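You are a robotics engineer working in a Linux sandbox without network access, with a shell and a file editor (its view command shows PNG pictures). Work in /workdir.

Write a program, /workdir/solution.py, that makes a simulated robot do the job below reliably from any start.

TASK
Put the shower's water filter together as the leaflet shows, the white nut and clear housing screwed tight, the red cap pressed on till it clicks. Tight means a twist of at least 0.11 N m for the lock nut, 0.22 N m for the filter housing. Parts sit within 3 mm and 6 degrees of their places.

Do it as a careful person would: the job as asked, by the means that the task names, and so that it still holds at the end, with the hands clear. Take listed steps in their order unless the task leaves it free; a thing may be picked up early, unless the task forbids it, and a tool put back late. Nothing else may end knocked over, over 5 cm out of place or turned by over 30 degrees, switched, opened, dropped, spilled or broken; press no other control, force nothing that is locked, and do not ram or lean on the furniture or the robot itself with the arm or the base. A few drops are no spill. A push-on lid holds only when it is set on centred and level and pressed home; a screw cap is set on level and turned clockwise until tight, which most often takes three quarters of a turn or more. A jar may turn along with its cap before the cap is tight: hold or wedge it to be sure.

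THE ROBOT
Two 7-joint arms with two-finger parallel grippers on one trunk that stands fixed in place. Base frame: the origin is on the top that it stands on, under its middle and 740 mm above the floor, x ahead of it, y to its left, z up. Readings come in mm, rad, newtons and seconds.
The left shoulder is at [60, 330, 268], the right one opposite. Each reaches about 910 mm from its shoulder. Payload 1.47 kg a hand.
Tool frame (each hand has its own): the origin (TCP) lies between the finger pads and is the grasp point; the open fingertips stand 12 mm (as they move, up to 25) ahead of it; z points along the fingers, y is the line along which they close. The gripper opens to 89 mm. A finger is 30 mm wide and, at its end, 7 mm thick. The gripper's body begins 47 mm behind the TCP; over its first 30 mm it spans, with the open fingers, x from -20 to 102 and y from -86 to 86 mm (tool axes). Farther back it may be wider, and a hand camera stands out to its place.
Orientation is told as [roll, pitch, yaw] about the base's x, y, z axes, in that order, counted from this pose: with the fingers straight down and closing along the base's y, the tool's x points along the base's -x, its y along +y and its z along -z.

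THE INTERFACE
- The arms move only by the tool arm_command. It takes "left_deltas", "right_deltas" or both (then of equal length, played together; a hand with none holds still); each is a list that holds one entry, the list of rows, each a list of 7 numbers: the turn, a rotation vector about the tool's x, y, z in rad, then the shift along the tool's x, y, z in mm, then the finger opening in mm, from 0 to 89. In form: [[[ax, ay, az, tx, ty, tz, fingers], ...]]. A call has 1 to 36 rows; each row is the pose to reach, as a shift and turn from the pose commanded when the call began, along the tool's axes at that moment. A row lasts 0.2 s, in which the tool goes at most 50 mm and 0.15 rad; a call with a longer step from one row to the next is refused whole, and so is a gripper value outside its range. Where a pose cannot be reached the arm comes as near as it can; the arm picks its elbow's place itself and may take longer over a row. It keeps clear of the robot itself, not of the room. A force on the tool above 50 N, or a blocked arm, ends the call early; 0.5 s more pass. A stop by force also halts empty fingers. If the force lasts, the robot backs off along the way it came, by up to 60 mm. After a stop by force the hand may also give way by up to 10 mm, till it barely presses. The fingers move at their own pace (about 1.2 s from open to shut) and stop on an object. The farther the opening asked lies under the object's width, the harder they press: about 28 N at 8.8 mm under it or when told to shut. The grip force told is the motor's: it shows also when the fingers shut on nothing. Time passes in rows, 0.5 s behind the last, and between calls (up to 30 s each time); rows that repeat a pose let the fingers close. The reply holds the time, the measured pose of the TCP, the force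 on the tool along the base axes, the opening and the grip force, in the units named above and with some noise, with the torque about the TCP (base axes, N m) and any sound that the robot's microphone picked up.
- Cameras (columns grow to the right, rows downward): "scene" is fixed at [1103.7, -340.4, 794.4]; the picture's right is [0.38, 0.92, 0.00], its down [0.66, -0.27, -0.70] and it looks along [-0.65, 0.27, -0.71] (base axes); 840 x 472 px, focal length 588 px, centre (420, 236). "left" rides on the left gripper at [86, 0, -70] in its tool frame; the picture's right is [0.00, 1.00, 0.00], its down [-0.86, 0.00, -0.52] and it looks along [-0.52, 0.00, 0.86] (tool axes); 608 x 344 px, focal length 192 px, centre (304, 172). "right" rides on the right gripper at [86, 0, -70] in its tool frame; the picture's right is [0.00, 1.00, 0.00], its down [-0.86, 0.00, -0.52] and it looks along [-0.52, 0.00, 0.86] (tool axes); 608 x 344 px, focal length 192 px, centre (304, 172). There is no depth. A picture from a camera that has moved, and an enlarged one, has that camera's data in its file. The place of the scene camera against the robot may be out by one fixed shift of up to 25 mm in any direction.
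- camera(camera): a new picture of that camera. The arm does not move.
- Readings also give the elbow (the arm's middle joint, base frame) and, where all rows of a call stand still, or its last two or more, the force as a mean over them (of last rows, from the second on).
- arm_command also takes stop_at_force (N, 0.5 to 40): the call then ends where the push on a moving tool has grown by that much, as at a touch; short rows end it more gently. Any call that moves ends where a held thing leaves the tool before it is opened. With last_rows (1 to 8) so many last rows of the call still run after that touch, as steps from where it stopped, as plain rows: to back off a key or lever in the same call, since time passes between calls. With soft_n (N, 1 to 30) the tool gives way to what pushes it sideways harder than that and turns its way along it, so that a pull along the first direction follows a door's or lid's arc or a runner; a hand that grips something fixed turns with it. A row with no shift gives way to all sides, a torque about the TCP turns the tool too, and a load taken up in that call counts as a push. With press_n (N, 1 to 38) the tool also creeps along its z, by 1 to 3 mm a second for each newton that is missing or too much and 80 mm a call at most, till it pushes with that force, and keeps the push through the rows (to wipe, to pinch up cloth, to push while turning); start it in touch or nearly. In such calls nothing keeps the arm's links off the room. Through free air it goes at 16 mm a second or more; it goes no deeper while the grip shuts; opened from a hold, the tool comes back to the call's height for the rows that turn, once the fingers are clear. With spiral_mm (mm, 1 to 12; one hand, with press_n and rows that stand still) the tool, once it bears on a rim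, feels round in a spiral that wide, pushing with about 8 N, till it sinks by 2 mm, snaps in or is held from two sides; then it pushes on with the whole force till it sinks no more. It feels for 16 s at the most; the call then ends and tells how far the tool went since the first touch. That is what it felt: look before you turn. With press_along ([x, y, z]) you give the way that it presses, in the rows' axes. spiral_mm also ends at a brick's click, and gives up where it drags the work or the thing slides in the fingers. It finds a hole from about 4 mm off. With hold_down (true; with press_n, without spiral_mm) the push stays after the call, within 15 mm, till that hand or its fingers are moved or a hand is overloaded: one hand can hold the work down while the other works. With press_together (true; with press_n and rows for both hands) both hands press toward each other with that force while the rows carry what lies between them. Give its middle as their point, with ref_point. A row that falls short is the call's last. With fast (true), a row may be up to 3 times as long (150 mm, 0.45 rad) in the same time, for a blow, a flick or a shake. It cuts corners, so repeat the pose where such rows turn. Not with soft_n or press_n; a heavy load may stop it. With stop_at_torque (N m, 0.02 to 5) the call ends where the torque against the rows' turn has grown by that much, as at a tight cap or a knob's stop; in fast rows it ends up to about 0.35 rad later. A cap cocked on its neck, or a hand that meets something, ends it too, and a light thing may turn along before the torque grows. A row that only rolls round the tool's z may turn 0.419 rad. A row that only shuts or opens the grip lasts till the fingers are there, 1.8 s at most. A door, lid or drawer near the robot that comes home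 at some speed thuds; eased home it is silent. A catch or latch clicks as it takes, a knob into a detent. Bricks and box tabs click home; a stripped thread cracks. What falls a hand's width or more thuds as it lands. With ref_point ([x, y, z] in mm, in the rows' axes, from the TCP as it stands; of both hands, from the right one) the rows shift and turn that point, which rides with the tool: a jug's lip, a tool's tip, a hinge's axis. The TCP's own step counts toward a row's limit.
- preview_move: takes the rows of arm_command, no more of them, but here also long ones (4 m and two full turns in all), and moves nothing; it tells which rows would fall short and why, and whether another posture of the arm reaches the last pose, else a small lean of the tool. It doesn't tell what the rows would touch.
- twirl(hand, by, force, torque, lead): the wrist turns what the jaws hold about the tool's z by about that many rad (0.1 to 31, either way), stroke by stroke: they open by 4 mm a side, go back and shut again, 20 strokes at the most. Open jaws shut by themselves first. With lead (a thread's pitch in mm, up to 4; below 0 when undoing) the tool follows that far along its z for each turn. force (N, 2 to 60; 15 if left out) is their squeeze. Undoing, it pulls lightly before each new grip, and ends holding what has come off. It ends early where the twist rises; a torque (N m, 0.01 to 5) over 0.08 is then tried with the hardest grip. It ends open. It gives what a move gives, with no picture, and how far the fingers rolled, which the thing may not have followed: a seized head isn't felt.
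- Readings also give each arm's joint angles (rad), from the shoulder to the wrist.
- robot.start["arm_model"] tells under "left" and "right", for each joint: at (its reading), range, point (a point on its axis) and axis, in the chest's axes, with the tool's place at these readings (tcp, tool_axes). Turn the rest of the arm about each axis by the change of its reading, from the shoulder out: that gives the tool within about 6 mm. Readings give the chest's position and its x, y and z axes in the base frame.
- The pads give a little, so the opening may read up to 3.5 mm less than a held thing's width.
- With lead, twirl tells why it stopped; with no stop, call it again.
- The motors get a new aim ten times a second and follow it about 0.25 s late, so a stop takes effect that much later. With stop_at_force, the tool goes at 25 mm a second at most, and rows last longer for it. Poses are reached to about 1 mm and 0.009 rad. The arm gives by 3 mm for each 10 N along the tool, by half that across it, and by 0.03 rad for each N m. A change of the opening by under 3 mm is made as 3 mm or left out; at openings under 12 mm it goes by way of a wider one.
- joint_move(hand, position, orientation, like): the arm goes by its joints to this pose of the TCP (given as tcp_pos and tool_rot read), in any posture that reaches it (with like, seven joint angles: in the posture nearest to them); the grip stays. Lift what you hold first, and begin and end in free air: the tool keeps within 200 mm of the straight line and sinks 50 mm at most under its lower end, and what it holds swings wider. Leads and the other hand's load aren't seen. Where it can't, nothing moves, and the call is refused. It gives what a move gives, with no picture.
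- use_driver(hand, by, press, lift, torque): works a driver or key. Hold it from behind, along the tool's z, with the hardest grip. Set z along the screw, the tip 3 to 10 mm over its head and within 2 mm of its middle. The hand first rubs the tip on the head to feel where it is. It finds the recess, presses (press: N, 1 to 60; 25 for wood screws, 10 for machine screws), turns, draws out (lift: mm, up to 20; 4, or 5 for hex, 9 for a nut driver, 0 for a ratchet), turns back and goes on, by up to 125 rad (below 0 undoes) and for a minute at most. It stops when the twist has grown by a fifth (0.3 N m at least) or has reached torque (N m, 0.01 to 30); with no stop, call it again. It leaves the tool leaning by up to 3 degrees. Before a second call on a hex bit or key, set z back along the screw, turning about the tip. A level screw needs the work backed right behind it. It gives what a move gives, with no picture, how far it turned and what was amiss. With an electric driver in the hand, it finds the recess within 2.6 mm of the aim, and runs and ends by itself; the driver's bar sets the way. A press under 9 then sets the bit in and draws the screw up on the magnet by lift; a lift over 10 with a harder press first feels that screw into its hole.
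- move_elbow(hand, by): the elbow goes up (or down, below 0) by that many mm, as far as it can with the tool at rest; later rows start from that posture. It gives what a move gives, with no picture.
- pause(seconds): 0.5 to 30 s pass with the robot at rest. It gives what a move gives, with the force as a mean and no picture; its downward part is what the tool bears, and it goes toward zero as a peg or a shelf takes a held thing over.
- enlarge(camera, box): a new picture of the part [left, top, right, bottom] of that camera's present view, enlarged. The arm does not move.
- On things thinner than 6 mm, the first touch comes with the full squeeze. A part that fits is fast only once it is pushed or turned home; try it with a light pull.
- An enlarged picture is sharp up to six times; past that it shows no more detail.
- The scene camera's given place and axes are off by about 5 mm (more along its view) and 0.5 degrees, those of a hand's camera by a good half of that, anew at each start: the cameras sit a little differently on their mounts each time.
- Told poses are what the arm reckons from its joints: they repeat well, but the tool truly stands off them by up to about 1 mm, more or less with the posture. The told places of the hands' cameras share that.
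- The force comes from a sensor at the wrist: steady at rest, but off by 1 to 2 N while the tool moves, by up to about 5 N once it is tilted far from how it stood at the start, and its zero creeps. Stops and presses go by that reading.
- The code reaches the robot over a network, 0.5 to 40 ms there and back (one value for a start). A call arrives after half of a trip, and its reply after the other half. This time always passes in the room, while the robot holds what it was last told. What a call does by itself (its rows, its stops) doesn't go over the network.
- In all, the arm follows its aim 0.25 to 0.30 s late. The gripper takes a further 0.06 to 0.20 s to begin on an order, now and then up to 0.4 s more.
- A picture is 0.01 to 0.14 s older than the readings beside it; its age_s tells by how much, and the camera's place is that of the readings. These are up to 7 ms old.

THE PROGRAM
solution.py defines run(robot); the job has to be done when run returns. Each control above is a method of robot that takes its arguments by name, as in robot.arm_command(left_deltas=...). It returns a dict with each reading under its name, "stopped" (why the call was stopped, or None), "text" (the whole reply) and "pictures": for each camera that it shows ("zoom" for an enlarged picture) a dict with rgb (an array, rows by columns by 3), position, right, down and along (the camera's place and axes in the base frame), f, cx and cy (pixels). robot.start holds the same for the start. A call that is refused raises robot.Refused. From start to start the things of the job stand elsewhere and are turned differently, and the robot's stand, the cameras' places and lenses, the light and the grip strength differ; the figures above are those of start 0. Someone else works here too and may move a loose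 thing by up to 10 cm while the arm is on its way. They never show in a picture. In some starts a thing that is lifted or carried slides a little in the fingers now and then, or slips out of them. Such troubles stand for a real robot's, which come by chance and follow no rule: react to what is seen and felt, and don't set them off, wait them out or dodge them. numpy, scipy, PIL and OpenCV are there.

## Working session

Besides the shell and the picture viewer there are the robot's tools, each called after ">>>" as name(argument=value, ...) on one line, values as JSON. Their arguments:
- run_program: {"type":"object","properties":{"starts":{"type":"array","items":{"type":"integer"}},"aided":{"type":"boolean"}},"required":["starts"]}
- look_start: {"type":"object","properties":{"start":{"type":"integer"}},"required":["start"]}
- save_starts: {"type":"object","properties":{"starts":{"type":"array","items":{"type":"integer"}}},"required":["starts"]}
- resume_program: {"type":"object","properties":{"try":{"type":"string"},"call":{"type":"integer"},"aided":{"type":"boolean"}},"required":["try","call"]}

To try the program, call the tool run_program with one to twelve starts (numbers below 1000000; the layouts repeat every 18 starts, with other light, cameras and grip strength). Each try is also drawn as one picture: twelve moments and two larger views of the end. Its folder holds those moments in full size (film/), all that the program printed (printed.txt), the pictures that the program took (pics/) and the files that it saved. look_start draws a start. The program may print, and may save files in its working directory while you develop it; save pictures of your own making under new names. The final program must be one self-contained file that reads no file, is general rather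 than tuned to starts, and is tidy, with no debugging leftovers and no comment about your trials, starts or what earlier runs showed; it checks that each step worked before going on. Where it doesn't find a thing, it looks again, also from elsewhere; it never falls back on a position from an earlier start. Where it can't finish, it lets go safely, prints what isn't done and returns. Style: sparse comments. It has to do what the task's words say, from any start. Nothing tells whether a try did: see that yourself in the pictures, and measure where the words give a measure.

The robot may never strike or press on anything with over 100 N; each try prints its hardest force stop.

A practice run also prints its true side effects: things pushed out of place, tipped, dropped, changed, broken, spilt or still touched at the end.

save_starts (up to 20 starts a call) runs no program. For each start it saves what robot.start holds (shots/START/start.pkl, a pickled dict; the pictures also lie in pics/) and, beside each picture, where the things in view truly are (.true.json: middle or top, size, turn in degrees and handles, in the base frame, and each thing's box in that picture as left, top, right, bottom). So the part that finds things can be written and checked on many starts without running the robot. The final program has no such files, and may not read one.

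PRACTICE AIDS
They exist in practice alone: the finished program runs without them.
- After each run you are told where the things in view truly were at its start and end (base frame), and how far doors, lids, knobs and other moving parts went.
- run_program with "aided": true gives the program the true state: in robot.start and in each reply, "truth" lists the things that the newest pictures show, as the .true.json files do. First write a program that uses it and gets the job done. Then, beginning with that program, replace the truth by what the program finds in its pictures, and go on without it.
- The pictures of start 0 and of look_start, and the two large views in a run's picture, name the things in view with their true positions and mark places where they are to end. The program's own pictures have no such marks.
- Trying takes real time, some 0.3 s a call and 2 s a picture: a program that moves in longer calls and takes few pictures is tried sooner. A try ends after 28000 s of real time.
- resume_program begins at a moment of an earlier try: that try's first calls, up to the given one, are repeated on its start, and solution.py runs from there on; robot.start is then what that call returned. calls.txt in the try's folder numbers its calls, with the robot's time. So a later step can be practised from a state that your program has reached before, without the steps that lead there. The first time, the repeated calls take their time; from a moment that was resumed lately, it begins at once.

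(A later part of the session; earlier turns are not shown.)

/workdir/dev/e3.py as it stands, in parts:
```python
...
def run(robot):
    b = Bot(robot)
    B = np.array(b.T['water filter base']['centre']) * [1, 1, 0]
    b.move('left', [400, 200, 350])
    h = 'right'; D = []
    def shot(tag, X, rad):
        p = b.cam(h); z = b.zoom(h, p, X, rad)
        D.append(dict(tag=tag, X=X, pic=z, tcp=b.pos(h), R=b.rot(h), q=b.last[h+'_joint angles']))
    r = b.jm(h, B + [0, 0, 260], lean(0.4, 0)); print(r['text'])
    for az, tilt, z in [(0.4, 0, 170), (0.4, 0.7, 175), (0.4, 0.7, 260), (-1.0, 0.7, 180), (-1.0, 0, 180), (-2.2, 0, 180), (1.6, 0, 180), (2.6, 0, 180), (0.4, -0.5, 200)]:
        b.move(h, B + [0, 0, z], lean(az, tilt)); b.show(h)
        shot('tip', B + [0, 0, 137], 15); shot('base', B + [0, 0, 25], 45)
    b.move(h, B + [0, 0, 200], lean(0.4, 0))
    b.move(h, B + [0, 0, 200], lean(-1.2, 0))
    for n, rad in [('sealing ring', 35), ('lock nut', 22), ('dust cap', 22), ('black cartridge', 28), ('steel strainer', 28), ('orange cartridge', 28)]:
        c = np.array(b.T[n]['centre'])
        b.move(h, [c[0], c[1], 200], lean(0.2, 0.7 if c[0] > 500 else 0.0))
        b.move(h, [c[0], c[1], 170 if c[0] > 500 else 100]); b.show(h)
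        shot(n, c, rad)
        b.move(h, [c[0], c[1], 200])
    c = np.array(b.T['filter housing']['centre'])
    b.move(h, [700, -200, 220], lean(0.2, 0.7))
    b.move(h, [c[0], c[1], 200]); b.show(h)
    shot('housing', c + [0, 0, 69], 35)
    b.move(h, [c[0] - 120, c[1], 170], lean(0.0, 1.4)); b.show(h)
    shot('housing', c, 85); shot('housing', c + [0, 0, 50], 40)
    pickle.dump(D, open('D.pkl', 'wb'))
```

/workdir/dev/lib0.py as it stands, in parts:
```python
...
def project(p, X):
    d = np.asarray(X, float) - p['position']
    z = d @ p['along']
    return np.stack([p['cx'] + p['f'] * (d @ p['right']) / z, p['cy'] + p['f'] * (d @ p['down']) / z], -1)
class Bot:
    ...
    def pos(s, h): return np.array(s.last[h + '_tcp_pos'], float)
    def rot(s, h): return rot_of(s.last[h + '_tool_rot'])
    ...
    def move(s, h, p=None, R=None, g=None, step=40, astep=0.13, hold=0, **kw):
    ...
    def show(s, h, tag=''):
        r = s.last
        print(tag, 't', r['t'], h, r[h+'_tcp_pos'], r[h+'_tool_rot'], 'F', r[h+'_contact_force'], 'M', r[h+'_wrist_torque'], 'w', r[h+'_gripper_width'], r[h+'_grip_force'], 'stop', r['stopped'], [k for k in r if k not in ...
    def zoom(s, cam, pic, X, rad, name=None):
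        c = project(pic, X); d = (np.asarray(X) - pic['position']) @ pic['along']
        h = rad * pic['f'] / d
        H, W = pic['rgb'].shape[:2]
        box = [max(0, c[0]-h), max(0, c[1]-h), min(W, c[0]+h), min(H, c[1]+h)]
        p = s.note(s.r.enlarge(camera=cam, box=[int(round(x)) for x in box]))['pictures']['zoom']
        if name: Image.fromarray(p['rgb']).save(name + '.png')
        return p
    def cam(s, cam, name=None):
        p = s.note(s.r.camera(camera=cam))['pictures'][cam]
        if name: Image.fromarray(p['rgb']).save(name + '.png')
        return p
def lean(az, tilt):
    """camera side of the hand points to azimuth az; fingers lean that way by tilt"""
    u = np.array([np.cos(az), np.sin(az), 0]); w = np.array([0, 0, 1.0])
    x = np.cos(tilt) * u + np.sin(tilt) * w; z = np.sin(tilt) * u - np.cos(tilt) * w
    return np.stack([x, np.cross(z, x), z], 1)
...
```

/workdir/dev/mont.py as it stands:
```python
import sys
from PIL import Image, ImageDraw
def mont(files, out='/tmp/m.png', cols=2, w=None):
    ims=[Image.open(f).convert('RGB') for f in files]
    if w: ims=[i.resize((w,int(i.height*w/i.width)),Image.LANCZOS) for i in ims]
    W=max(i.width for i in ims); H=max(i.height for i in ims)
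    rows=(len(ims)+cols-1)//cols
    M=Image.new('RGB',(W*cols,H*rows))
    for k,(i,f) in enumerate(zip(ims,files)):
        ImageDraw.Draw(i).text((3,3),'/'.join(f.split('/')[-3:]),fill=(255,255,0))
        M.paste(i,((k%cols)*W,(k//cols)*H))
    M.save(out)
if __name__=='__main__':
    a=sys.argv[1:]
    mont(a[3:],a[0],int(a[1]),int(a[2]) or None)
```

View /tmp/m.png

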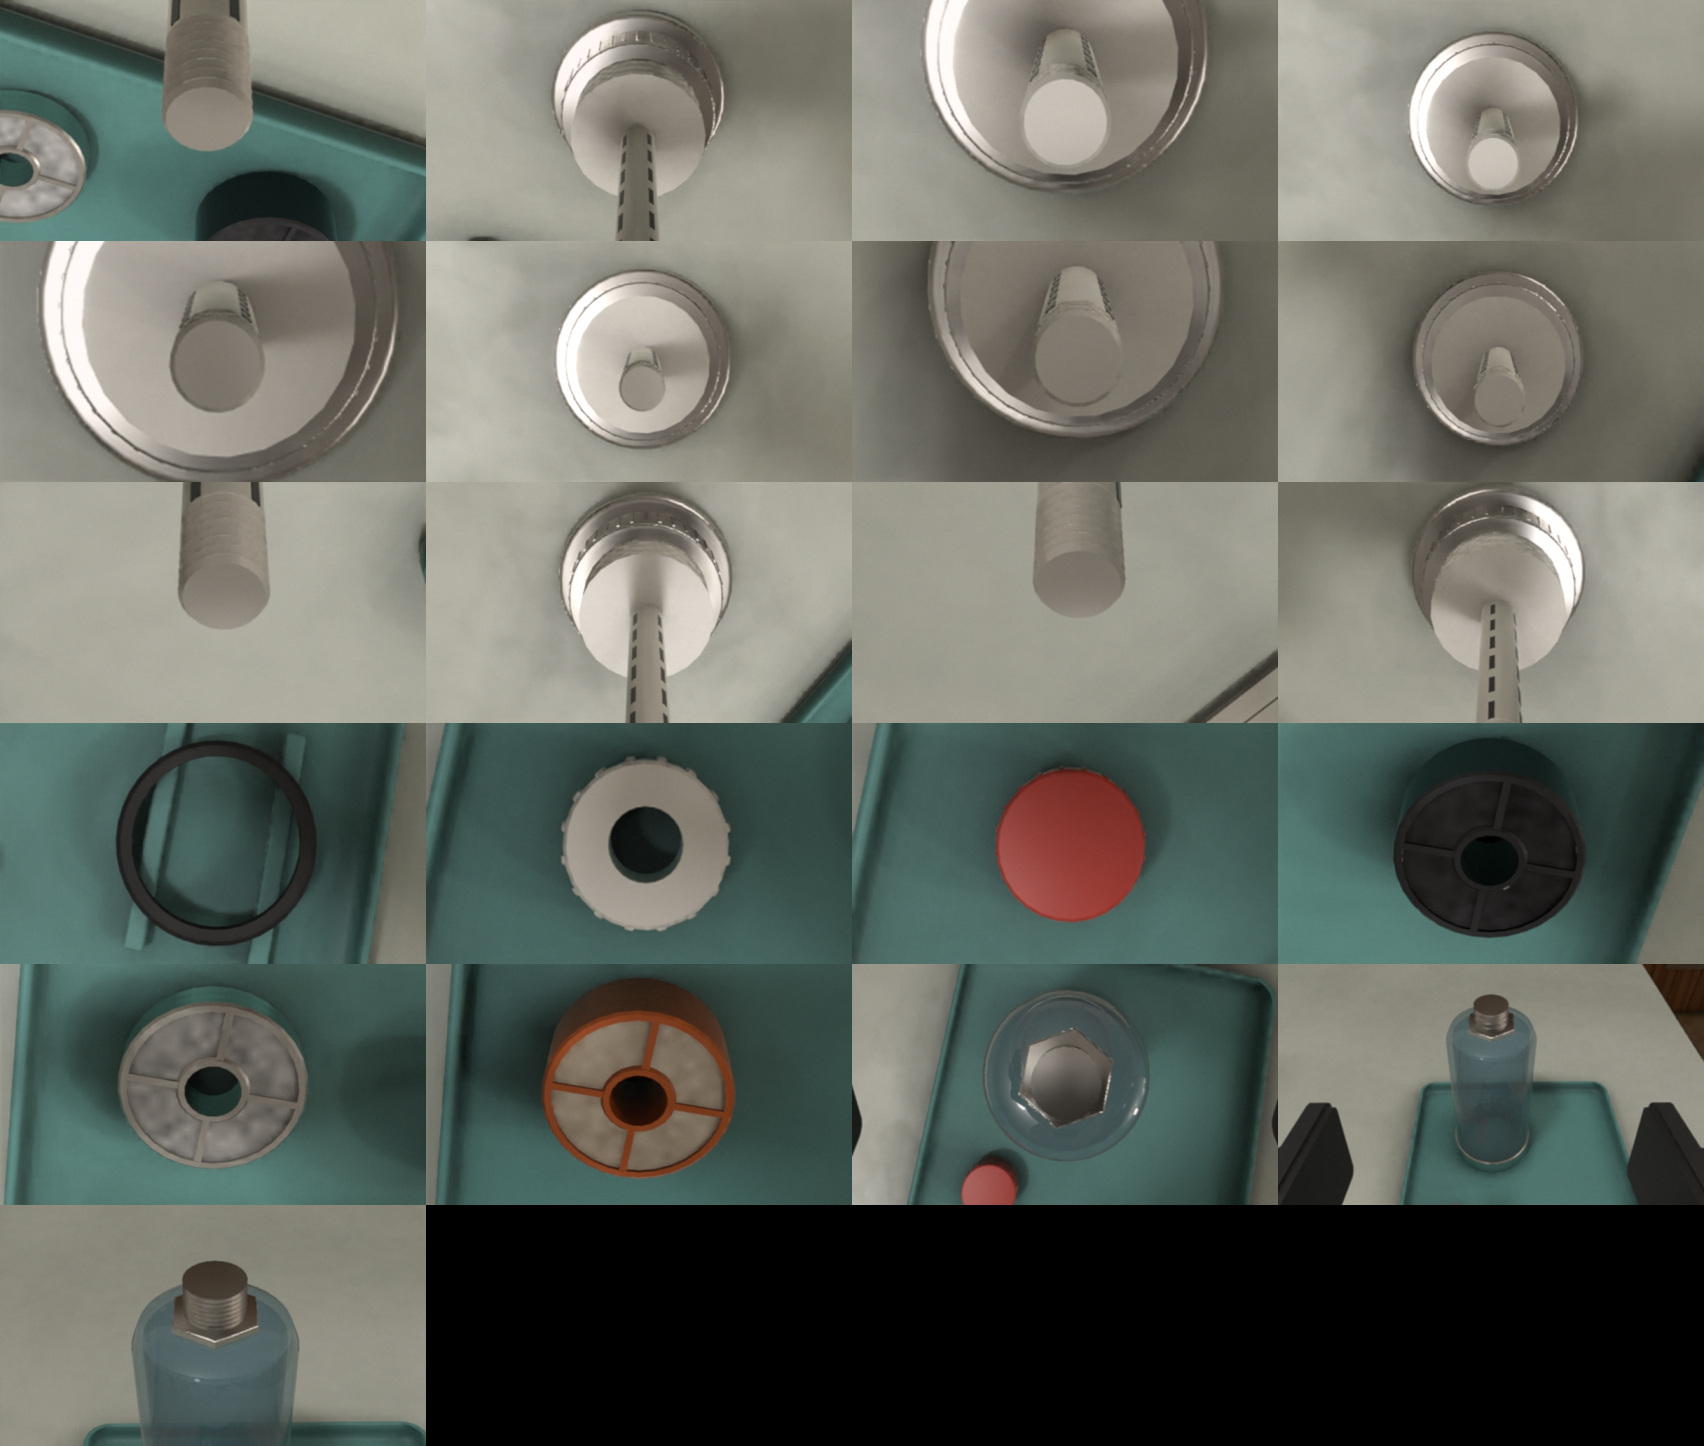

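```bash
cd /workdir; cat > dev/v0.py <<'EOF'
from scipy.optimize import least_squares
def fixcam(p, Rt, cal):
    q = dict(p); E = Rt @ Rot.from_rotvec(cal[3:]).as_matrix() @ Rt.T
    q['position'] = p['position'] + Rt @ cal[:3]
    for k in ('right', 'down', 'along'): q[k] = E @ p[k]
    return q
def rays(p, uv):
    uv = np.asarray(uv, float)
    return p['along'] + ((uv[..., :1] - p['cx']) * p['right'] + (uv[..., 1:] - p['cy']) * p['down']) / p['f']
def on_plane(p, uv, z):
    d = rays(p, uv)
    return p['position'] + d * ((z - p['position'][2]) / d[..., 2])[..., None]
def sample(img, uv):
    uv = (uv - 0.5).astype(np.float32)
    return cv2.remap(img, uv[..., 0], uv[..., 1], cv2.INTER_LINEAR, borderMode=cv2.BORDER_REPLICATE)
def polar(p, c, z, rs, n=72):
    a = np.arange(n) * 2 * np.pi / n
    X = np.stack([c[0] + np.outer(np.cos(a), rs), c[1] + np.outer(np.sin(a), rs), np.full((n, len(rs)), z)], -1)
    uv = project(p, X)
    if 'sm' not in p: p['sm'] = cv2.GaussianBlur(p['rgb'].astype(np.float32), (0, 0), 1.2)
    return sample(p['sm'], uv), uv
def edge_pts(p, c, z, r, w, n=72):
    rs = r + np.arange(-w, w + 1e-6, 0.1)
    v, uv = polar(p, c, z, rs, n)
    g = np.linalg.norm(np.gradient(v, axis=1), axis=2)
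    k = g[:, 1:-1].argmax(1) + 1; i = np.arange(n)
    ok = (g[i, k] >= g[i, k - 1]) & (g[i, k] >= g[i, k + 1])
    H, W = p['rgb'].shape[:2]; u = uv[i, k]
    ok &= (u[:, 0] > 2) & (u[:, 0] < W - 2) & (u[:, 1] > 2) & (u[:, 1] < H - 2)
    return u[ok], g[i, k][ok]
EOF
cat > /tmp/t.py <<'EOF'
exec(open('dev/lib0.py').read()); exec(open('dev/v0.py').read())
import pickle
np.set_printoptions(precision=3, suppress=True, linewidth=150)
D=pickle.load(open('runs/006_start3/D.pkl','rb'))
V=[d for d in D[:14]]
def best(p,c,z,r,w):
    b=None
    for dx in np.arange(-w,w+.01,0.3):
        for dy in np.arange(-w,w+.01,0.3):
            v,_=polar(p,c+[dx,dy],z,np.array([r-.3,r+.3]),48)
            s=np.sqrt(np.linalg.norm(v[:,0]-v[:,1],axis=1)).mean()
            if b is None or s>b[0]: b=(s,c+[dx,dy])
    return b
for d in V:
    if d['tag']=='tip': print('tip',best(d['pic'],np.array([460,-146.]),137,5.2,5))
    else: print('boss',best(d['pic'],np.array([460,-146.]),44,23,5), 'flange',best(d['pic'],np.array([460,-146.]),3,35,5))
x=np.r_[np.zeros(6),460,-146,5.2,23,44,35,3]
obs=[]
for it in range(5):
    obs=[]
    for d in V:
        p=fixcam(d['pic'],d['R'],x[:6])
        for j,(r,z) in enumerate([(x[8],137),(x[9],x[10]),(x[11],x[12])]):
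            if (j==0)!=(d['tag']=='tip'): continue
            c=best(p,x[6:8],z,r,4.5)[1] if it==0 else x[6:8]
            obs.append((d,j,edge_pts(p,c,z,r,0.8)[0]))
    def res(x):
        out=[x[:3]/30,x[3:6]/0.05]
        for d,j,u in obs:
            r,z=[(x[8],137),(x[9],x[10]),(x[11],x[12])][j]
            out.append(np.linalg.norm(on_plane(fixcam(d['pic'],d['R'],x[:6]),u,z)[:,:2]-x[6:8],axis=1)-r)
        return np.concatenate(out)
    s=least_squares(res,x,loss='cauchy',f_scale=0.25,x_scale=[1,1,1,.005,.005,.005]+[1]*7); x=s.x
    print(x,np.median(np.abs(s.fun)))
for d in V:
    p=fixcam(d['pic'],d['R'],x[:6])
    if d['tag']=='tip': print('tip',best(p,x[6:8],137,x[8],1.5))
    else: print('boss',best(p,x[6:8],x[10],x[9],1.5), 'flange',best(p,x[6:8],x[12],x[11],1.5))
np.save('/tmp/cal.npy',x)
rs=np.arange(15,38,0.1); zs=np.arange(-2,52,0.5)
M=np.zeros((len(zs),len(rs)))
for d in V:
    if d['tag']=='base':
        p=fixcam(d['pic'],d['R'],x[:6])
        for i,z in enumerate(zs):
            v,_=polar(p,x[6:8],z,rs,120); M[i]+=np.linalg.norm(np.gradient(v,axis=1),axis=2).mean(0)
from scipy.ndimage import maximum_filter
for i,j in zip(*np.nonzero((M==maximum_filter(M,(9,9)))&(M>M.max()*.3))): print(zs[i],round(rs[j],1),M[i,j])
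for d in D[18:25]:
    p=fixcam(d['pic'],d['R'],x[:6]); z={'sealing ring':14,'lock nut':20,'dust cap':20,'steel strainer':14,'housing':142}.get(d['tag'],24)
    r={'sealing ring':28.5,'lock nut':6,'dust cap':13,'housing':10.5}.get(d['tag'],21)
    c=best(p,d['X'][:2],z,r,2)[1]; rs=np.arange(3,32,0.05)
    v,_=polar(p,c,z,rs,120); g=np.median(np.linalg.norm(np.gradient(v,axis=1),axis=2),0)
    print(d['tag'],d['X'],c,[(round(rs[j],2).item(),round(g[j].item(),1)) for j in np.nonzero((g==maximum_filter(g,13))&(g>0.3))[0]])
EOF
python3 /tmp/t.py
```

```text
tip (np.float32(6.4562917), array([ 460.1, -145.6]))
boss (np.float32(4.8495374), array([ 460.7, -145.3])) flange (np.float32(4.5405407), array([ 458. , -147.1]))
tip (np.float32(8.123189), array([ 459.8, -146.2]))
boss (np.float32(5.933993), array([ 460.4, -147.1])) flange (np.float32(5.27373), array([ 461.3, -147.4]))
tip (np.float32(5.69947), array([ 459.8, -145.9]))
boss (np.float32(5.8281784), array([ 460.1, -147.4])) flange (np.float32(5.6036277), array([ 460.4, -148.9]))
tip (np.float32(5.055014), array([ 464.6, -141.7]))
boss (np.float32(4.3468103), array([ 458. , -147.7])) flange (np.float32(4.3656354), array([ 457.7, -147.7]))
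tip (np.float32(5.5345726), array([ 458.9, -147.4]))
boss (np.float32(5.5672946), array([ 458.9, -148.3])) flange (np.float32(4.40152), array([ 456.2, -147.1]))
tip (np.float32(4.875522), array([ 457.4, -146.8]))
boss (np.float32(4.175652), array([ 456.5, -147.1])) flange (np.float32(4.692228), array([ 458.3, -144.7]))
tip (np.float32(3.9212205), array([ 457.1, -144.1]))
boss (np.float32(6.118652), array([ 456.5, -143.2])) flange (np.float32(4.3093114), array([ 459.2, -144.1]))
[  -1.05     0.794   -0.807    0.004    0.       0.01   458.461 -145.789    5.278   23.574   41.64    34.152    8.035] 0.22400375485545698
[  -1.241    0.791   -0.603    0.004    0.001    0.01   458.47  -145.839    5.309   23.538   41.932   33.895    7.98 ] 0.1920140582850962
[  -1.332    0.765   -0.606    0.004    0.001    0.009  458.471 -145.825    5.312   23.535   41.871   33.768    7.445] 0.20724619531871724
[  -1.307    0.732   -0.735    0.004    0.001    0.009  458.458 -145.82     5.318   23.555   41.739   33.738    6.862] 0.20285145234322144
[  -1.248    0.692   -0.827    0.003    0.001    0.009  458.431 -145.825    5.328   23.57    41.637   33.741    6.132] 0.19356781053076766
tip (np.float32(6.479528), array([ 458.431, -145.825]))
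boss (np.float32(5.2704887), array([ 458.131, -145.525])) flange (np.float32(5.1278577), array([ 458.731, -145.825]))
tip (np.float32(8.288537), array([ 458.431, -146.125]))
boss (np.float32(7.112761), array([ 458.431, -146.125])) flange (np.float32(6.351879), array([ 458.431, -146.425]))
tip (np.float32(6.5725045), array([ 458.131, -145.225]))
boss (np.float32(6.78241), array([ 458.431, -145.825])) flange (np.float32(7.0158653), array([ 458.131, -145.825]))
tip (np.float32(4.551332), array([ 458.431, -145.225]))
boss (np.float32(5.0530543), array([ 458.731, -146.125])) flange (np.float32(5.744353), array([ 458.431, -146.425]))
tip (np.float32(5.3976836), array([ 458.431, -145.825]))
boss (np.float32(6.0779634), array([ 458.431, -145.825])) flange (np.float32(5.3108506), array([ 458.131, -146.125]))
tip (np.float32(4.9093137), array([ 458.731, -145.825]))
boss (np.float32(4.55297), array([ 458.431, -145.825])) flange (np.float32(5.3764405), array([ 458.431, -146.125]))
tip (np.float32(3.850631), array([ 458.431, -145.225]))
boss (np.float32(6.3101726), array([ 458.431, -144.925])) flange (np.float32(4.9871), array([ 458.131, -144.325]))
5.0 33.7 50.35171914100647
6.0 29.0 20.11421573162079
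13.5 29.7 25.335994243621826
22.5 29.2 30.34293007850647
23.0 28.3 39.62164330482483
26.0 24.0 22.95414698123932
36.0 26.2 19.166595578193665
37.5 31.7 21.563948154449463
41.0 27.6 23.75620436668396
41.5 23.6 43.08401346206665
44.0 28.4 21.127172470092773
49.0 25.6 18.697248220443726
sealing ring [ 660. -216.   14.] [ 658.  -215.3] [(15.65, 0.3), (20.3, 0.4), (20.65, 0.4), (21.2, 0.3), (22.95, 0.8), (24.1, 1.9), (27.4, 0.6), (28.6, 1.8), (29.45, 1.2)]
lock nut [ 635. -135.   12.] [ 634.5 -134.6] [(6.1, 8.3), (6.75, 4.5), (14.25, 3.9), (14.65, 4.7)]
dust cap [ 698. -135.   12.] [ 696.6 -134.9] [(13.15, 4.9)]
black cartridge [ 325. -220.   14.] [ 324.2 -219.3] [(6.35, 2.9), (7.85, 0.7), (18.7, 0.9), (19.4, 1.9), (21.15, 2.9)]
steel strainer [ 325. -140.    9.] [ 324.2 -139.3] [(6.5, 10.0), (7.75, 2.1), (8.4, 1.6), (10.0, 0.4), (11.4, 0.3), (12.45, 0.4), (13.5, 0.3), (15.65, 0.3), (18.65, 1.7), (19.45, 4.0), (20.95, 3.8), (21.65, 1.7)]
orange cartridge [ 250. -140.   14.] [ 249.5 -139.6] [(6.4, 6.3), (8.1, 3.5), (19.45, 3.9), (21.1, 4.0)]
housing [ 772. -160.  142.] [ 770.6 -159.6] [(3.0, 0.4), (10.45, 2.2), (11.35, 1.2), (12.7, 0.3), (13.7, 0.6), (14.05, 0.6), (14.85, 0.4), (21.8, 0.5), (22.8, 0.3), (23.8, 0.5), (24.5, 0.5), (25.05, 0.5)]
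```

```bash
cd /workdir; cat >> dev/v0.py <<'EOF'
def flat(p, c, z, half, res):
    t = np.arange(-round(half / res), round(half / res) + 1) * res
    X = np.stack([*np.meshgrid(c[0] + t, c[1] + t, indexing='ij'), np.full((len(t), len(t)), float(z))], -1)
    uv = project(p, X)
    px = res * p['f'] / np.linalg.norm(np.r_[c[:2], z] - p['position'])
    im = cv2.GaussianBlur(p['rgb'].astype(np.float32), (0, 0), max(0.9, 0.6 * px))
    return sample(im, uv)
def circle_map(p, c, circles, w, res, n=60):
    m = round(w / res); S = np.zeros((2 * m + 1, 2 * m + 1), np.float32); G = {}
    for r, z in circles:
        if z not in G:
            half = w + max(a for a, b in circles if b == z) + 3 * res
            im = np.log(flat(p, c, z, half, res) + 12)
            G[z] = cv2.Sobel(im, -1, 0, 1) / 8 / res, cv2.Sobel(im, -1, 1, 0) / 8 / res
        gx, gy = G[z]; o = gx.shape[0] // 2
        xx, xy, yy = (gx * gx).mean(2), (gx * gy).mean(2), (gy * gy).mean(2)
        k = 1 / (xx + yy + 0.03 ** 2) ** 0.5 / ((xx + yy) ** 0.5 + 0.15)
        A, B = (xx - yy) * k, 2 * xy * k
        for a in (np.arange(n) + 0.3) * 2 * np.pi / n:
            i, j = o + round(r * np.cos(a) / res), o + round(r * np.sin(a) / res)
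            S += np.cos(2 * a) * A[i - m:i + m + 1, j - m:j + m + 1] + np.sin(2 * a) * B[i - m:i + m + 1, j - m:j + m + 1]
    return S / n / len(circles)
def fit(p, c, circles, w=6):
    c = np.array(c[:2], float)
    for w_, res in ((w, 0.4), (0.8, 0.1)):
        S = circle_map(p, c, circles, w_, res)
        i = np.array(np.unravel_index(S.argmax(), S.shape))
        c = c + (i - S.shape[0] // 2) * res
    return c, float(S.max())
BASE = [(33.7, 5.0), (28.3, 23.0), (23.6, 41.6), (5.3, 137)]
def draw(p, c, circles, name):
    im = p['rgb'].copy(); a = np.linspace(0, 2 * np.pi, 40)
    for r, z in circles:
        for u in project(p, np.stack([c[0] + r * np.cos(a), c[1] + r * np.sin(a), a * 0 + z], 1)):
            cv2.circle(im, tuple(np.round((u - 0.5) * 8).astype(int).tolist()), 6, (255, 0, 255), -1, cv2.LINE_AA, 3)
    Image.fromarray(im).save(name + '.png')
def corner(g, tilt):
    tip = np.interp(g, [0, 14, 28, 42, 50, 60, 75, 89], [24.3, 24.8, 24.8, 23.6, 22.7, 20.6, 17, 12])
    return tip * np.sin(tilt) - 15 * np.cos(tilt), tip * np.cos(tilt) + 15 * np.sin(tilt)
CAL = np.array([-1.248, 0.692, -0.827, 0.0033, 0.001, 0.009])
def look(b, h, X, rad, name=None):
    R = b.rot(h); cp = b.pos(h) + R @ [86, 0, -70]
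    p = dict(position=cp, right=R[:, 1], down=R @ [-0.856, 0, -0.517], along=R @ [-0.517, 0, 0.856], f=191.7, cx=304, cy=172, rgb=np.zeros((344, 608)))
    return fixcam(b.zoom(h, p, X, rad, name), R, CAL)
def settle(b, h, p, R=None, n=3):
    for k in range(n):
        b.move(h, p, R)
        if np.linalg.norm((b.pos(h) - p)[:2]) < 0.3: break
EOF
cat > dev/e4.py <<'EOF'
def run(robot):
    b = Bot(robot); sc = robot.start['pictures']['scene']
    B = np.array(b.T['water filter base']['centre']) * [1, 1, 0]
    b.move('left', [400, 200, 350])
    h = 'right'; tilt = 0.7; az = 0
    c = np.array(b.T['sealing ring']['centre']); R = lean(az, tilt); u = np.array([np.cos(az), np.sin(az), 0])
    b.jm(h, B + [0, 0, 260], R)
    # corner depth
    b.move(h, [560, -270, 200], R, g=56)
    b.move(h, [560, -270, 35], R, g=56)
    b.move(h, [560, -270, 15], R, step=1, stop_at_force=3); b.show(h, 'corner'); print(corner(56, tilt))
    b.move(h, [560, -270, 100], R, g=68)
    b.move(h, [c[0], c[1], 90], R, g=68)
    p = look(b, h, c, 40); RING = [(24.1, 14), (28.7, 14)]
    c2, s = fit(p, c, RING); print(c2, s); draw(p, c2, RING, 'a1')
    cu, cw = corner(56, tilt)
    tgt = np.r_[c2, 8 + cw] - u * cu
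    b.move(h, tgt + [0, 0, 10], R); settle(b, h, tgt, R); b.show(h)
    for g in [60, 57, 54]:
        b.move(h, g=g, hold=2); b.show(h)
    look(b, h, c, 40, 'a2')
    b.move(h, tgt + [0, 0, 40], R); b.show(h)
    look(b, h, c + [0, 0, 40], 40, 'a3')
    b.zoom('scene', sc, b.pos(h) + [0, 0, -15], 50, 'a4')
    off = np.r_[c2, 14] - tgt
    b.move(h, tgt + [0, 0, 150], R)
    b.move(h, np.r_[B[:2], 155] - off - u * 80, R)
    p = look(b, h, B + [0, 0, 30], 50); B2, s = fit(p, B, BASE); print(B2, s); draw(p, B2, BASE, 'a5')
    X = b.pos(h) + off
    p = look(b, h, X, 40); RG = [(24.1, X[2]), (28.7, X[2])]; c3, s = fit(p, X, RG); print(c3 - X[:2], s); draw(p, c3, RG, 'a6')
    off[:2] = c3 - b.pos(h)[:2]
    b.move(h, np.r_[B2, 155] - off, R)
    b.move(h, np.r_[B2, 52] - off, R, stop_at_force=3); b.show(h)
    settle(b, h, np.r_[B2, 52] - off, R); b.show(h)
    look(b, h, np.r_[B2, 48], 40, 'a7')
    b.move(h, np.r_[B2, 30] - off, R, step=1, stop_at_force=5); b.show(h); print(b.pos(h) + off)
    look(b, h, np.r_[B2, 48], 40, 'a8')
    b.zoom('scene', sc, B + [0, 0, 40], 50, 'a9')
    b.move(h, g=70, hold=2); b.show(h); print(b.T['sealing ring'])
    b.move(h, b.pos(h) + [0, 0, 130]); b.zoom('scene', sc, B + [0, 0, 40], 50, 'b1');  print(b.T['sealing ring'])
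EOF
cat dev/lib0.py dev/v0.py dev/e4.py > solution.py
```

```text
(no output)
```

>>> run_program(starts=[3], aided=true)

```text
start 3: the program ran to its end; ended at 45 s after 35 calls; force stops 0; side effects: none; picture: runs/007_start3/film.png
truly, at the start (base frame, mm): water filter base middle [460.0, -146.0, 69.0], turned 72.0 degrees; sealing ring middle [660.0, -216.0, 14.0], turned 90.0 degrees; steel strainer middle [325.0, -140.0, 9.0], turned 90.0 degrees; gold cartridge middle [199.0, -300.0, 10.0], turned -11.0 degrees; orange cartridge middle [250.0, -140.0, 14.0], turned 90.0 degrees; black cartridge middle [325.0, -220.0, 14.0], turned 90.0 degrees; sediment pad middle [118.0, -75.0, 5.0], turned 72.0 degrees; lock nut middle [635.0, -135.0, 12.0], turned 90.0 degrees; filter housing middle [772.0, -160.0, 73.0], turned 90.0 degrees; dust cap middle [698.0, -135.0, 12.0], turned 90.0 degrees; small red t-shirt middle [296.0, 146.0, 11.0], its own corners (two of the hem, then the upper outer ends) [[269.0, 255.0, 12.0], [343.0, 255.0, 8.0], [362.0, 176.0, 9.0], [231.0, 174.0, 11.0]], the middle of its top edge [291.0, 258.0, 8.0], 27% lying open; filter leaflet middle [650.0, 124.0, 133.0], turned 12.0 degrees; filter layer tray middle [250.0, -180.0, 7.0], turned 0.0 degrees
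truly, at the end (base frame, mm): water filter base middle [459.0, -146.0, 69.0], turned 72.0 degrees; sealing ring middle [660.0, -216.0, 14.0], turned 91.0 degrees; steel strainer middle [325.0, -140.0, 9.0], turned 90.0 degrees; gold cartridge middle [199.0, -300.0, 10.0], turned -11.0 degrees; orange cartridge middle [250.0, -140.0, 14.0], turned 90.0 degrees; black cartridge middle [325.0, -220.0, 14.0], turned 90.0 degrees; sediment pad middle [118.0, -75.0, 5.0], turned 72.0 degrees; lock nut middle [635.0, -135.0, 12.0], turned 90.0 degrees; filter housing middle [772.0, -160.0, 73.0], turned 90.0 degrees; dust cap middle [698.0, -135.0, 12.0], turned 90.0 degrees; filter layer tray middle [250.0, -180.0, 7.0], turned 0.0 degrees; filter housing tray middle [710.0, -180.0, 7.0], turned 0.0 degrees; filter leaflet middle [650.0, 124.0, 133.0], turned 12.0 degrees; small red t-shirt middle [296.0, 146.0, 11.0], its own corners (two of the hem, then the upper outer ends) [[269.0, 255.0, 12.0], [343.0, 255.0, 8.0], [362.0, 176.0, 9.0], [231.0, 174.0, 11.0]], the middle of its top edge [291.0, 258.0, 8.0], 27% lying open
jm [ 0.13 -0.5   0.36  2.66 -0.42  0.36  0.85] [0.108, -0.504, 0.384, 2.66, -0.405, 0.356, 0.846] 4.5
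corner t 12.2 r [560.1, -269.4, 27.3] [0.002, 0.702, -3.14] F [-0.1, 0.0, 0.8] M [0.0, 0.07, 0.0] w 56.2 0.4 stopped in row 11 (right hand): the force on the tool changed by as mu [] 
(np.float64(2.3393944051087683), np.float64(26.061481803944798))
[ 659.9 -217.2] 0.6369422674179077
 t 18.1 r [657.5, -216.9, 34.1] [-0.005, 0.698, 3.136] F [-0.1, 0.6, 0.3] M [-0.06, 0.02, -0.05] w 68.0 0.1  [] 
 t 19.5 r [657.5, -216.9, 34.0] [-0.005, 0.698, 3.136] F [-0.3, 0.6, 0.2] M [-0.06, -0.01, -0.05] w 60.1 0.1  [] 
 t 20.7 r [657.4, -216.9, 33.9] [-0.005, 0.698, 3.136] F [-0.4, 0.5, 0.2] M [-0.05, -0.02, -0.04] w 57.2 0.6  [] 
 t 22.2 r [657.5, -216.9, 34.0] [-0.005, 0.698, 3.136] F [-0.1, 0.7, 0.2] M [-0.04, -0.04, -0.06] w 54.4 0.9  [] 
 t 23.4 r [657.5, -217.7, 73.7] [-0.003, 0.702, 3.138] F [0.0, 0.3, -0.2] M [-0.04, -0.01, -0.04] w 54.0 0.0  [] 
[ 459.1 -146.2] 0.4853673279285431
[-2.3 -1.2] 0.09665074944496155
 t 33.7 r [458.5, -145.4, 72.6] [0.0, 0.698, 3.142] F [-0.3, 0.2, 0.6] M [0.0, 0.03, -0.02] w 54.0 0.1  [] 
 t 36.0 r [459.5, -144.2, 72.3] [0.0, 0.698, 3.133] F [0.2, 0.4, 0.2] M [-0.05, 0.05, -0.04] w 54.0 0.0  [] 
 t 41.3 r [459.5, -145.4, 50.6] [0.001, 0.7, -3.14] F [0.4, 1.0, 2.3] M [-0.11, 0.01, -0.04] w 54.0 0.2  [] 
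[ 459.53939441 -146.6          30.5385182 ]
 t 43.3 r [459.5, -145.4, 49.7] [0.001, 0.7, -3.14] F [0.1, 0.1, 0.0] M [-0.01, 0.01, -0.01] w 69.8 0.1  [] 
{'name': 'sealing ring', 'centre': [660.0, -216.0, 14.0], 'size': [58.0, 57.0, 6.0], 'yaw': 91.0, 'tilt': 0, 'foot_top_z': [11.0, 17.0]}
{'name': 'sealing ring', 'centre': [660.0, -216.0, 14.0], 'size': [58.0, 57.0, 6.0], 'yaw': 91.0, 'tilt': 0, 'foot_top_z': [11.0, 17.0]}
```

```bash
cd /workdir; python3 dev/mont.py /tmp/m.png 2 608 runs/007_start3/a[1-4].png
```

```text
(no output)
```

View /tmp/m.png

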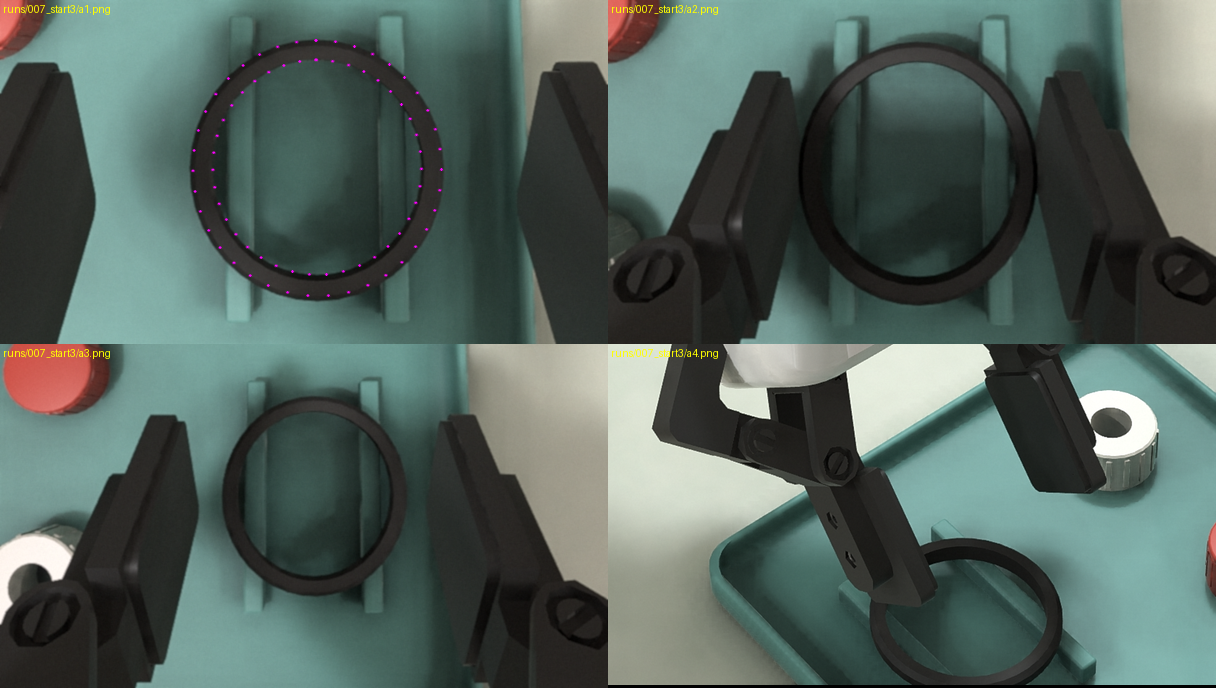

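```bash
cd /workdir; head -16 runs/007_start3/calls.txt | tr '\n' ';'; cat > dev/e5.py <<'EOF'
def run(robot):
    b = Bot(robot); h = 'right'
    b.grip[h] = 68
    sc = b.cam('scene')
    p0 = b.pos(h); R = b.rot(h); c = np.array([660, -217, 14.])
    for g in [52, 49, 46, 42, 36]:
        b.move(h, g=g, hold=3); b.show(h, f'g{g}')
        b.move(h, p0 + [0, 0, 15], R, step=5); b.show(h); print(b.T['sealing ring'])
        look(b, h, c + [0, 0, 15], 40, f'a{g}')
        b.move(h, p0, R, step=5)
    b.move(h, g=68, hold=3)
EOF
cat dev/lib0.py dev/v0.py dev/e5.py > solution.py
```

```text
1 1.4 s arm_command;2 5.9 s joint_move;3 7.6 s arm_command;4 9.4 s arm_command;5 12.2 s arm_command;6 13.2 s arm_command;7 14.5 s arm_command;8 14.5 s enlarge;9 15.8 s arm_command;10 16.6 s arm_command;11 17.4 s arm_command;12 18.1 s arm_command;13 19.5 s arm_command;14 20.7 s arm_command;15 22.2 s arm_command;16 22.2 s enlarge;
```

>>> resume_program(try="007_start3", call=12, aided=true)

```text
start 3: the program ran to its end; ended at 42 s after 22 calls; force stops 0; side effects: none; picture: runs/008_start3/film.png
truly, at the start (base frame, mm): water filter base middle [460.0, -146.0, 69.0], turned 72.0 degrees; sealing ring middle [660.0, -216.0, 14.0], turned 90.0 degrees; steel strainer middle [325.0, -140.0, 9.0], turned 90.0 degrees; gold cartridge middle [199.0, -300.0, 10.0], turned -11.0 degrees; orange cartridge middle [250.0, -140.0, 14.0], turned 90.0 degrees; black cartridge middle [325.0, -220.0, 14.0], turned 90.0 degrees; sediment pad middle [118.0, -75.0, 5.0], turned 72.0 degrees; lock nut middle [635.0, -135.0, 12.0], turned 90.0 degrees; filter housing middle [772.0, -160.0, 73.0], turned 90.0 degrees; dust cap middle [698.0, -135.0, 12.0],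 turned 90.0 degrees; small red t-shirt middle [296.0, 146.0, 11.0], its own corners (two of the hem, then the upper outer ends) [[269.0, 255.0, 12.0], [343.0, 255.0, 8.0], [362.0, 176.0, 9.0], [231.0, 174.0, 11.0]], the middle of its top edge [291.0, 258.0, 8.0], 27% lying open; filter leaflet middle [650.0, 124.0, 133.0], turned 12.0 degrees; filter layer tray middle [250.0, -180.0, 7.0], turned 0.0 degrees
truly, at the end (base frame, mm): water filter base middle [460.0, -146.0, 69.0], turned 72.0 degrees; sealing ring middle [651.0, -213.0, 14.0], turned 100.0 degrees; steel strainer middle [325.0, -140.0, 9.0], turned 90.0 degrees; gold cartridge middle [199.0, -300.0, 10.0], turned -11.0 degrees; orange cartridge middle [250.0, -140.0, 14.0], turned 90.0 degrees; black cartridge middle [325.0, -220.0, 14.0], turned 90.0 degrees; lock nut middle [624.0, -119.0, 12.0], turned 92.0 degrees; filter housing middle [763.0, -139.0, 73.0], turned 91.0 degrees; dust cap middle [688.0, -114.0, 12.0], turned 90.0 degrees; filter housing tray middle [701.0, -161.0, 7.0], turned 1.0 degrees; filter leaflet middle [650.0, 124.0, 133.0], turned 12.0 degrees; small red t-shirt middle [296.0, 146.0, 11.0], its own corners (two of the hem, then the upper outer ends) [[269.0, 255.0, 12.0], [343.0, 255.0, 8.0], [362.0, 176.0, 9.0], [231.0, 174.0, 11.0]], the middle of its top edge [291.0, 258.0, 8.0], 27% lying open; filter layer tray middle [250.0, -180.0, 7.0], turned 0.0 degrees
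g52 t 19.9 r [657.4, -216.8, 34.3] [-0.005, 0.698, 3.137] F [0.2, 0.8, 0.5] M [-0.07, 0.03, -0.06] w 52.6 1.1  [] 
 t 21.3 r [657.1, -217.2, 49.4] [-0.004, 0.698, 3.138] F [0.1, 0.2, 0.1] M [-0.03, 0.04, -0.02] w 52.9 0.5  [] 
{'name': 'sealing ring', 'centre': [660.0, -216.0, 23.0], 'size': [58.0, 57.0, 6.0], 'yaw': 90.0, 'tilt': 0, 'foot_top_z': [20.0, 27.0]}
g49 t 24.4 r [658.3, -216.4, 44.0] [0.002, 0.705, 3.14] F [-6.7, -1.1, 17.1] M [-0.21, 0.12, -0.12] w 51.1 6.6  [] 
 t 25.4 r [658.4, -217.4, 44.6] [-0.007, 0.698, 3.131] F [-1.7, -0.6, 8.4] M [-0.24, 0.0, -0.1] w 49.7 2.1  [] 
{'name': 'sealing ring', 'centre': [660.0, -215.0, 14.0], 'size': [58.0, 57.0, 6.0], 'yaw': 91.0, 'tilt': 0, 'foot_top_z': [11.0, 17.0]}
g46 t 28.3 r [658.5, -217.0, 44.3] [0.0, 0.709, -3.14] F [-6.2, -1.7, 24.7] M [-0.33, 0.11, -0.19] w 49.0 7.2  [] 
 t 29.2 r [658.8, -217.2, 44.6] [-0.003, 0.696, 3.14] F [-1.1, -1.7, 15.4] M [-0.26, -0.01, -0.05] w 47.5 5.0  [] 
{'name': 'sealing ring', 'centre': [661.0, -215.0, 14.0], 'size': [58.0, 57.0, 6.0], 'yaw': 91.0, 'tilt': 0, 'foot_top_z': [11.0, 17.0]}
g42 t 32.1 r [658.8, -217.3, 44.2] [0.014, 0.709, -3.14] F [-4.1, -3.0, 30.7] M [-0.63, 0.08, -0.13] w 44.6 6.6  [] 
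 t 33.1 r [658.3, -218.2, 44.9] [-0.009, 0.699, 3.14] F [1.7, -3.1, 21.4] M [-0.49, -0.11, -0.01] w 43.6 3.9  [] 
{'name': 'sealing ring', 'centre': [661.0, -214.0, 14.0], 'size': [58.0, 57.0, 6.0], 'yaw': 91.0, 'tilt': 0, 'foot_top_z': [11.0, 17.0]}
g36 t 36.8 r [654.8, -212.2, 33.9] [-0.038, 0.693, 3.122] F [-2.1, -1.5, 5.3] M [-0.04, 0.16, 0.0] w 31.3 0.6 stopped in row 2 (right hand): the held thing left the tool; the comma [] 
 t 38.1 r [657.8, -217.0, 47.3] [-0.008, 0.7, 3.142] F [-0.1, 0.1, 0.0] M [0.0, 0.0, -0.02] w 35.3 0.1  [] 
{'name': 'sealing ring', 'centre': [657.0, -215.0, 17.0], 'size': [58.0, 57.0, 6.0], 'yaw': 95.0, 'tilt': 1, 'foot_top_z': [13.0, 21.0]}
```

```bash
cd /workdir; python3 dev/mont.py /tmp/m.png 2 608 runs/008_start3/a52.png runs/008_start3/a49.png runs/008_start3/a46.png runs/008_start3/a36.png
```

```text
(no output)
```

View /tmp/m.png

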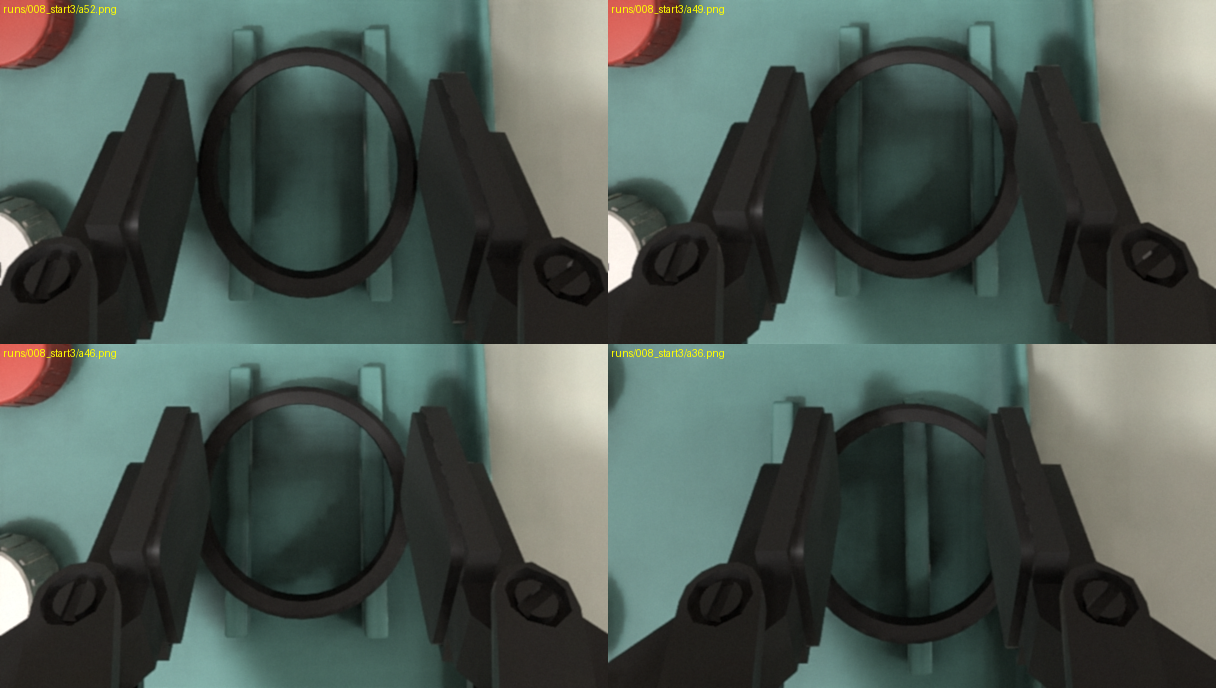

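```bash
cd /workdir; cat > dev/e4.py <<'EOF'
def run(robot):
    b = Bot(robot); sc = b.cam('scene'); b.grip['right'] = 68
    B = np.array([460, -146, 0.])
    h = 'right'; tilt = 0.7; az = 0
    c = np.array([660, -216, 14.]); R = lean(az, tilt); u = np.array([np.cos(az), np.sin(az), 0]); v = R[:, 1]
    p = look(b, h, c, 40); RING = [(24.1, 14), (28.7, 14)]
    c2, s = fit(p, c, RING); print(c2, s)
    cu, cw = corner(5, tilt); cw += 1
    tgt = np.r_[c2, 11.5 + cw] - u * cu + v * 26.4
    b.move(h, tgt + [0, 0, 12], R, g=16); settle(b, h, tgt, R); b.show(h)
    look(b, h, c, 40, 'a1')
    b.move(h, g=0, hold=2); b.show(h)
    look(b, h, c, 40, 'a2')
    b.move(h, tgt + [0, 0, 40], R); b.show(h); print(b.T['sealing ring'])
    look(b, h, c + [0, 0, 40], 40, 'a3')
    b.zoom('scene', sc, b.pos(h) + [0, 0, -15], 50, 'a4')
    off = np.r_[c2, 14] - tgt
    b.move(h, tgt + [0, 0, 150], R)
    b.move(h, np.r_[B[:2], 155] - off - u * 80, R)
    p = look(b, h, B + [0, 0, 30], 50); B2, s = fit(p, B, BASE); print(B2, s); draw(p, B2, BASE, 'a5')
    X = b.pos(h) + off; print(X, b.T['sealing ring'])
    p = look(b, h, X, 40); RG = [(24.1, X[2]), (28.7, X[2])]; c3, s = fit(p, X, RG); print(c3 - X[:2], s); draw(p, c3, RG, 'a6')
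    off[:2] = c3 - b.pos(h)[:2]
    b.move(h, np.r_[B2, 155] - off, R)
    b.move(h, np.r_[B2, 52] - off, R, stop_at_force=3); b.show(h)
    settle(b, h, np.r_[B2, 52] - off, R); b.show(h)
    look(b, h, np.r_[B2, 48], 40, 'a7')
    b.move(h, np.r_[B2, 36] - off, R, step=1, stop_at_force=3); b.show(h); print(b.pos(h) + off)
    look(b, h, np.r_[B2, 48], 40, 'a8')
    b.zoom('scene', sc, B + [0, 0, 40], 50, 'a9'); print(b.T['sealing ring'])
    b.move(h, g=14, hold=2); b.show(h); print(b.T['sealing ring'])
    b.move(h, b.pos(h) + [0, 0, 130]); b.zoom('scene', sc, B + [0, 0, 40], 50, 'b1');  print(b.T['sealing ring'])
EOF
cat dev/lib0.py dev/v0.py dev/e4.py > solution.py
```

```text
(no output)
```

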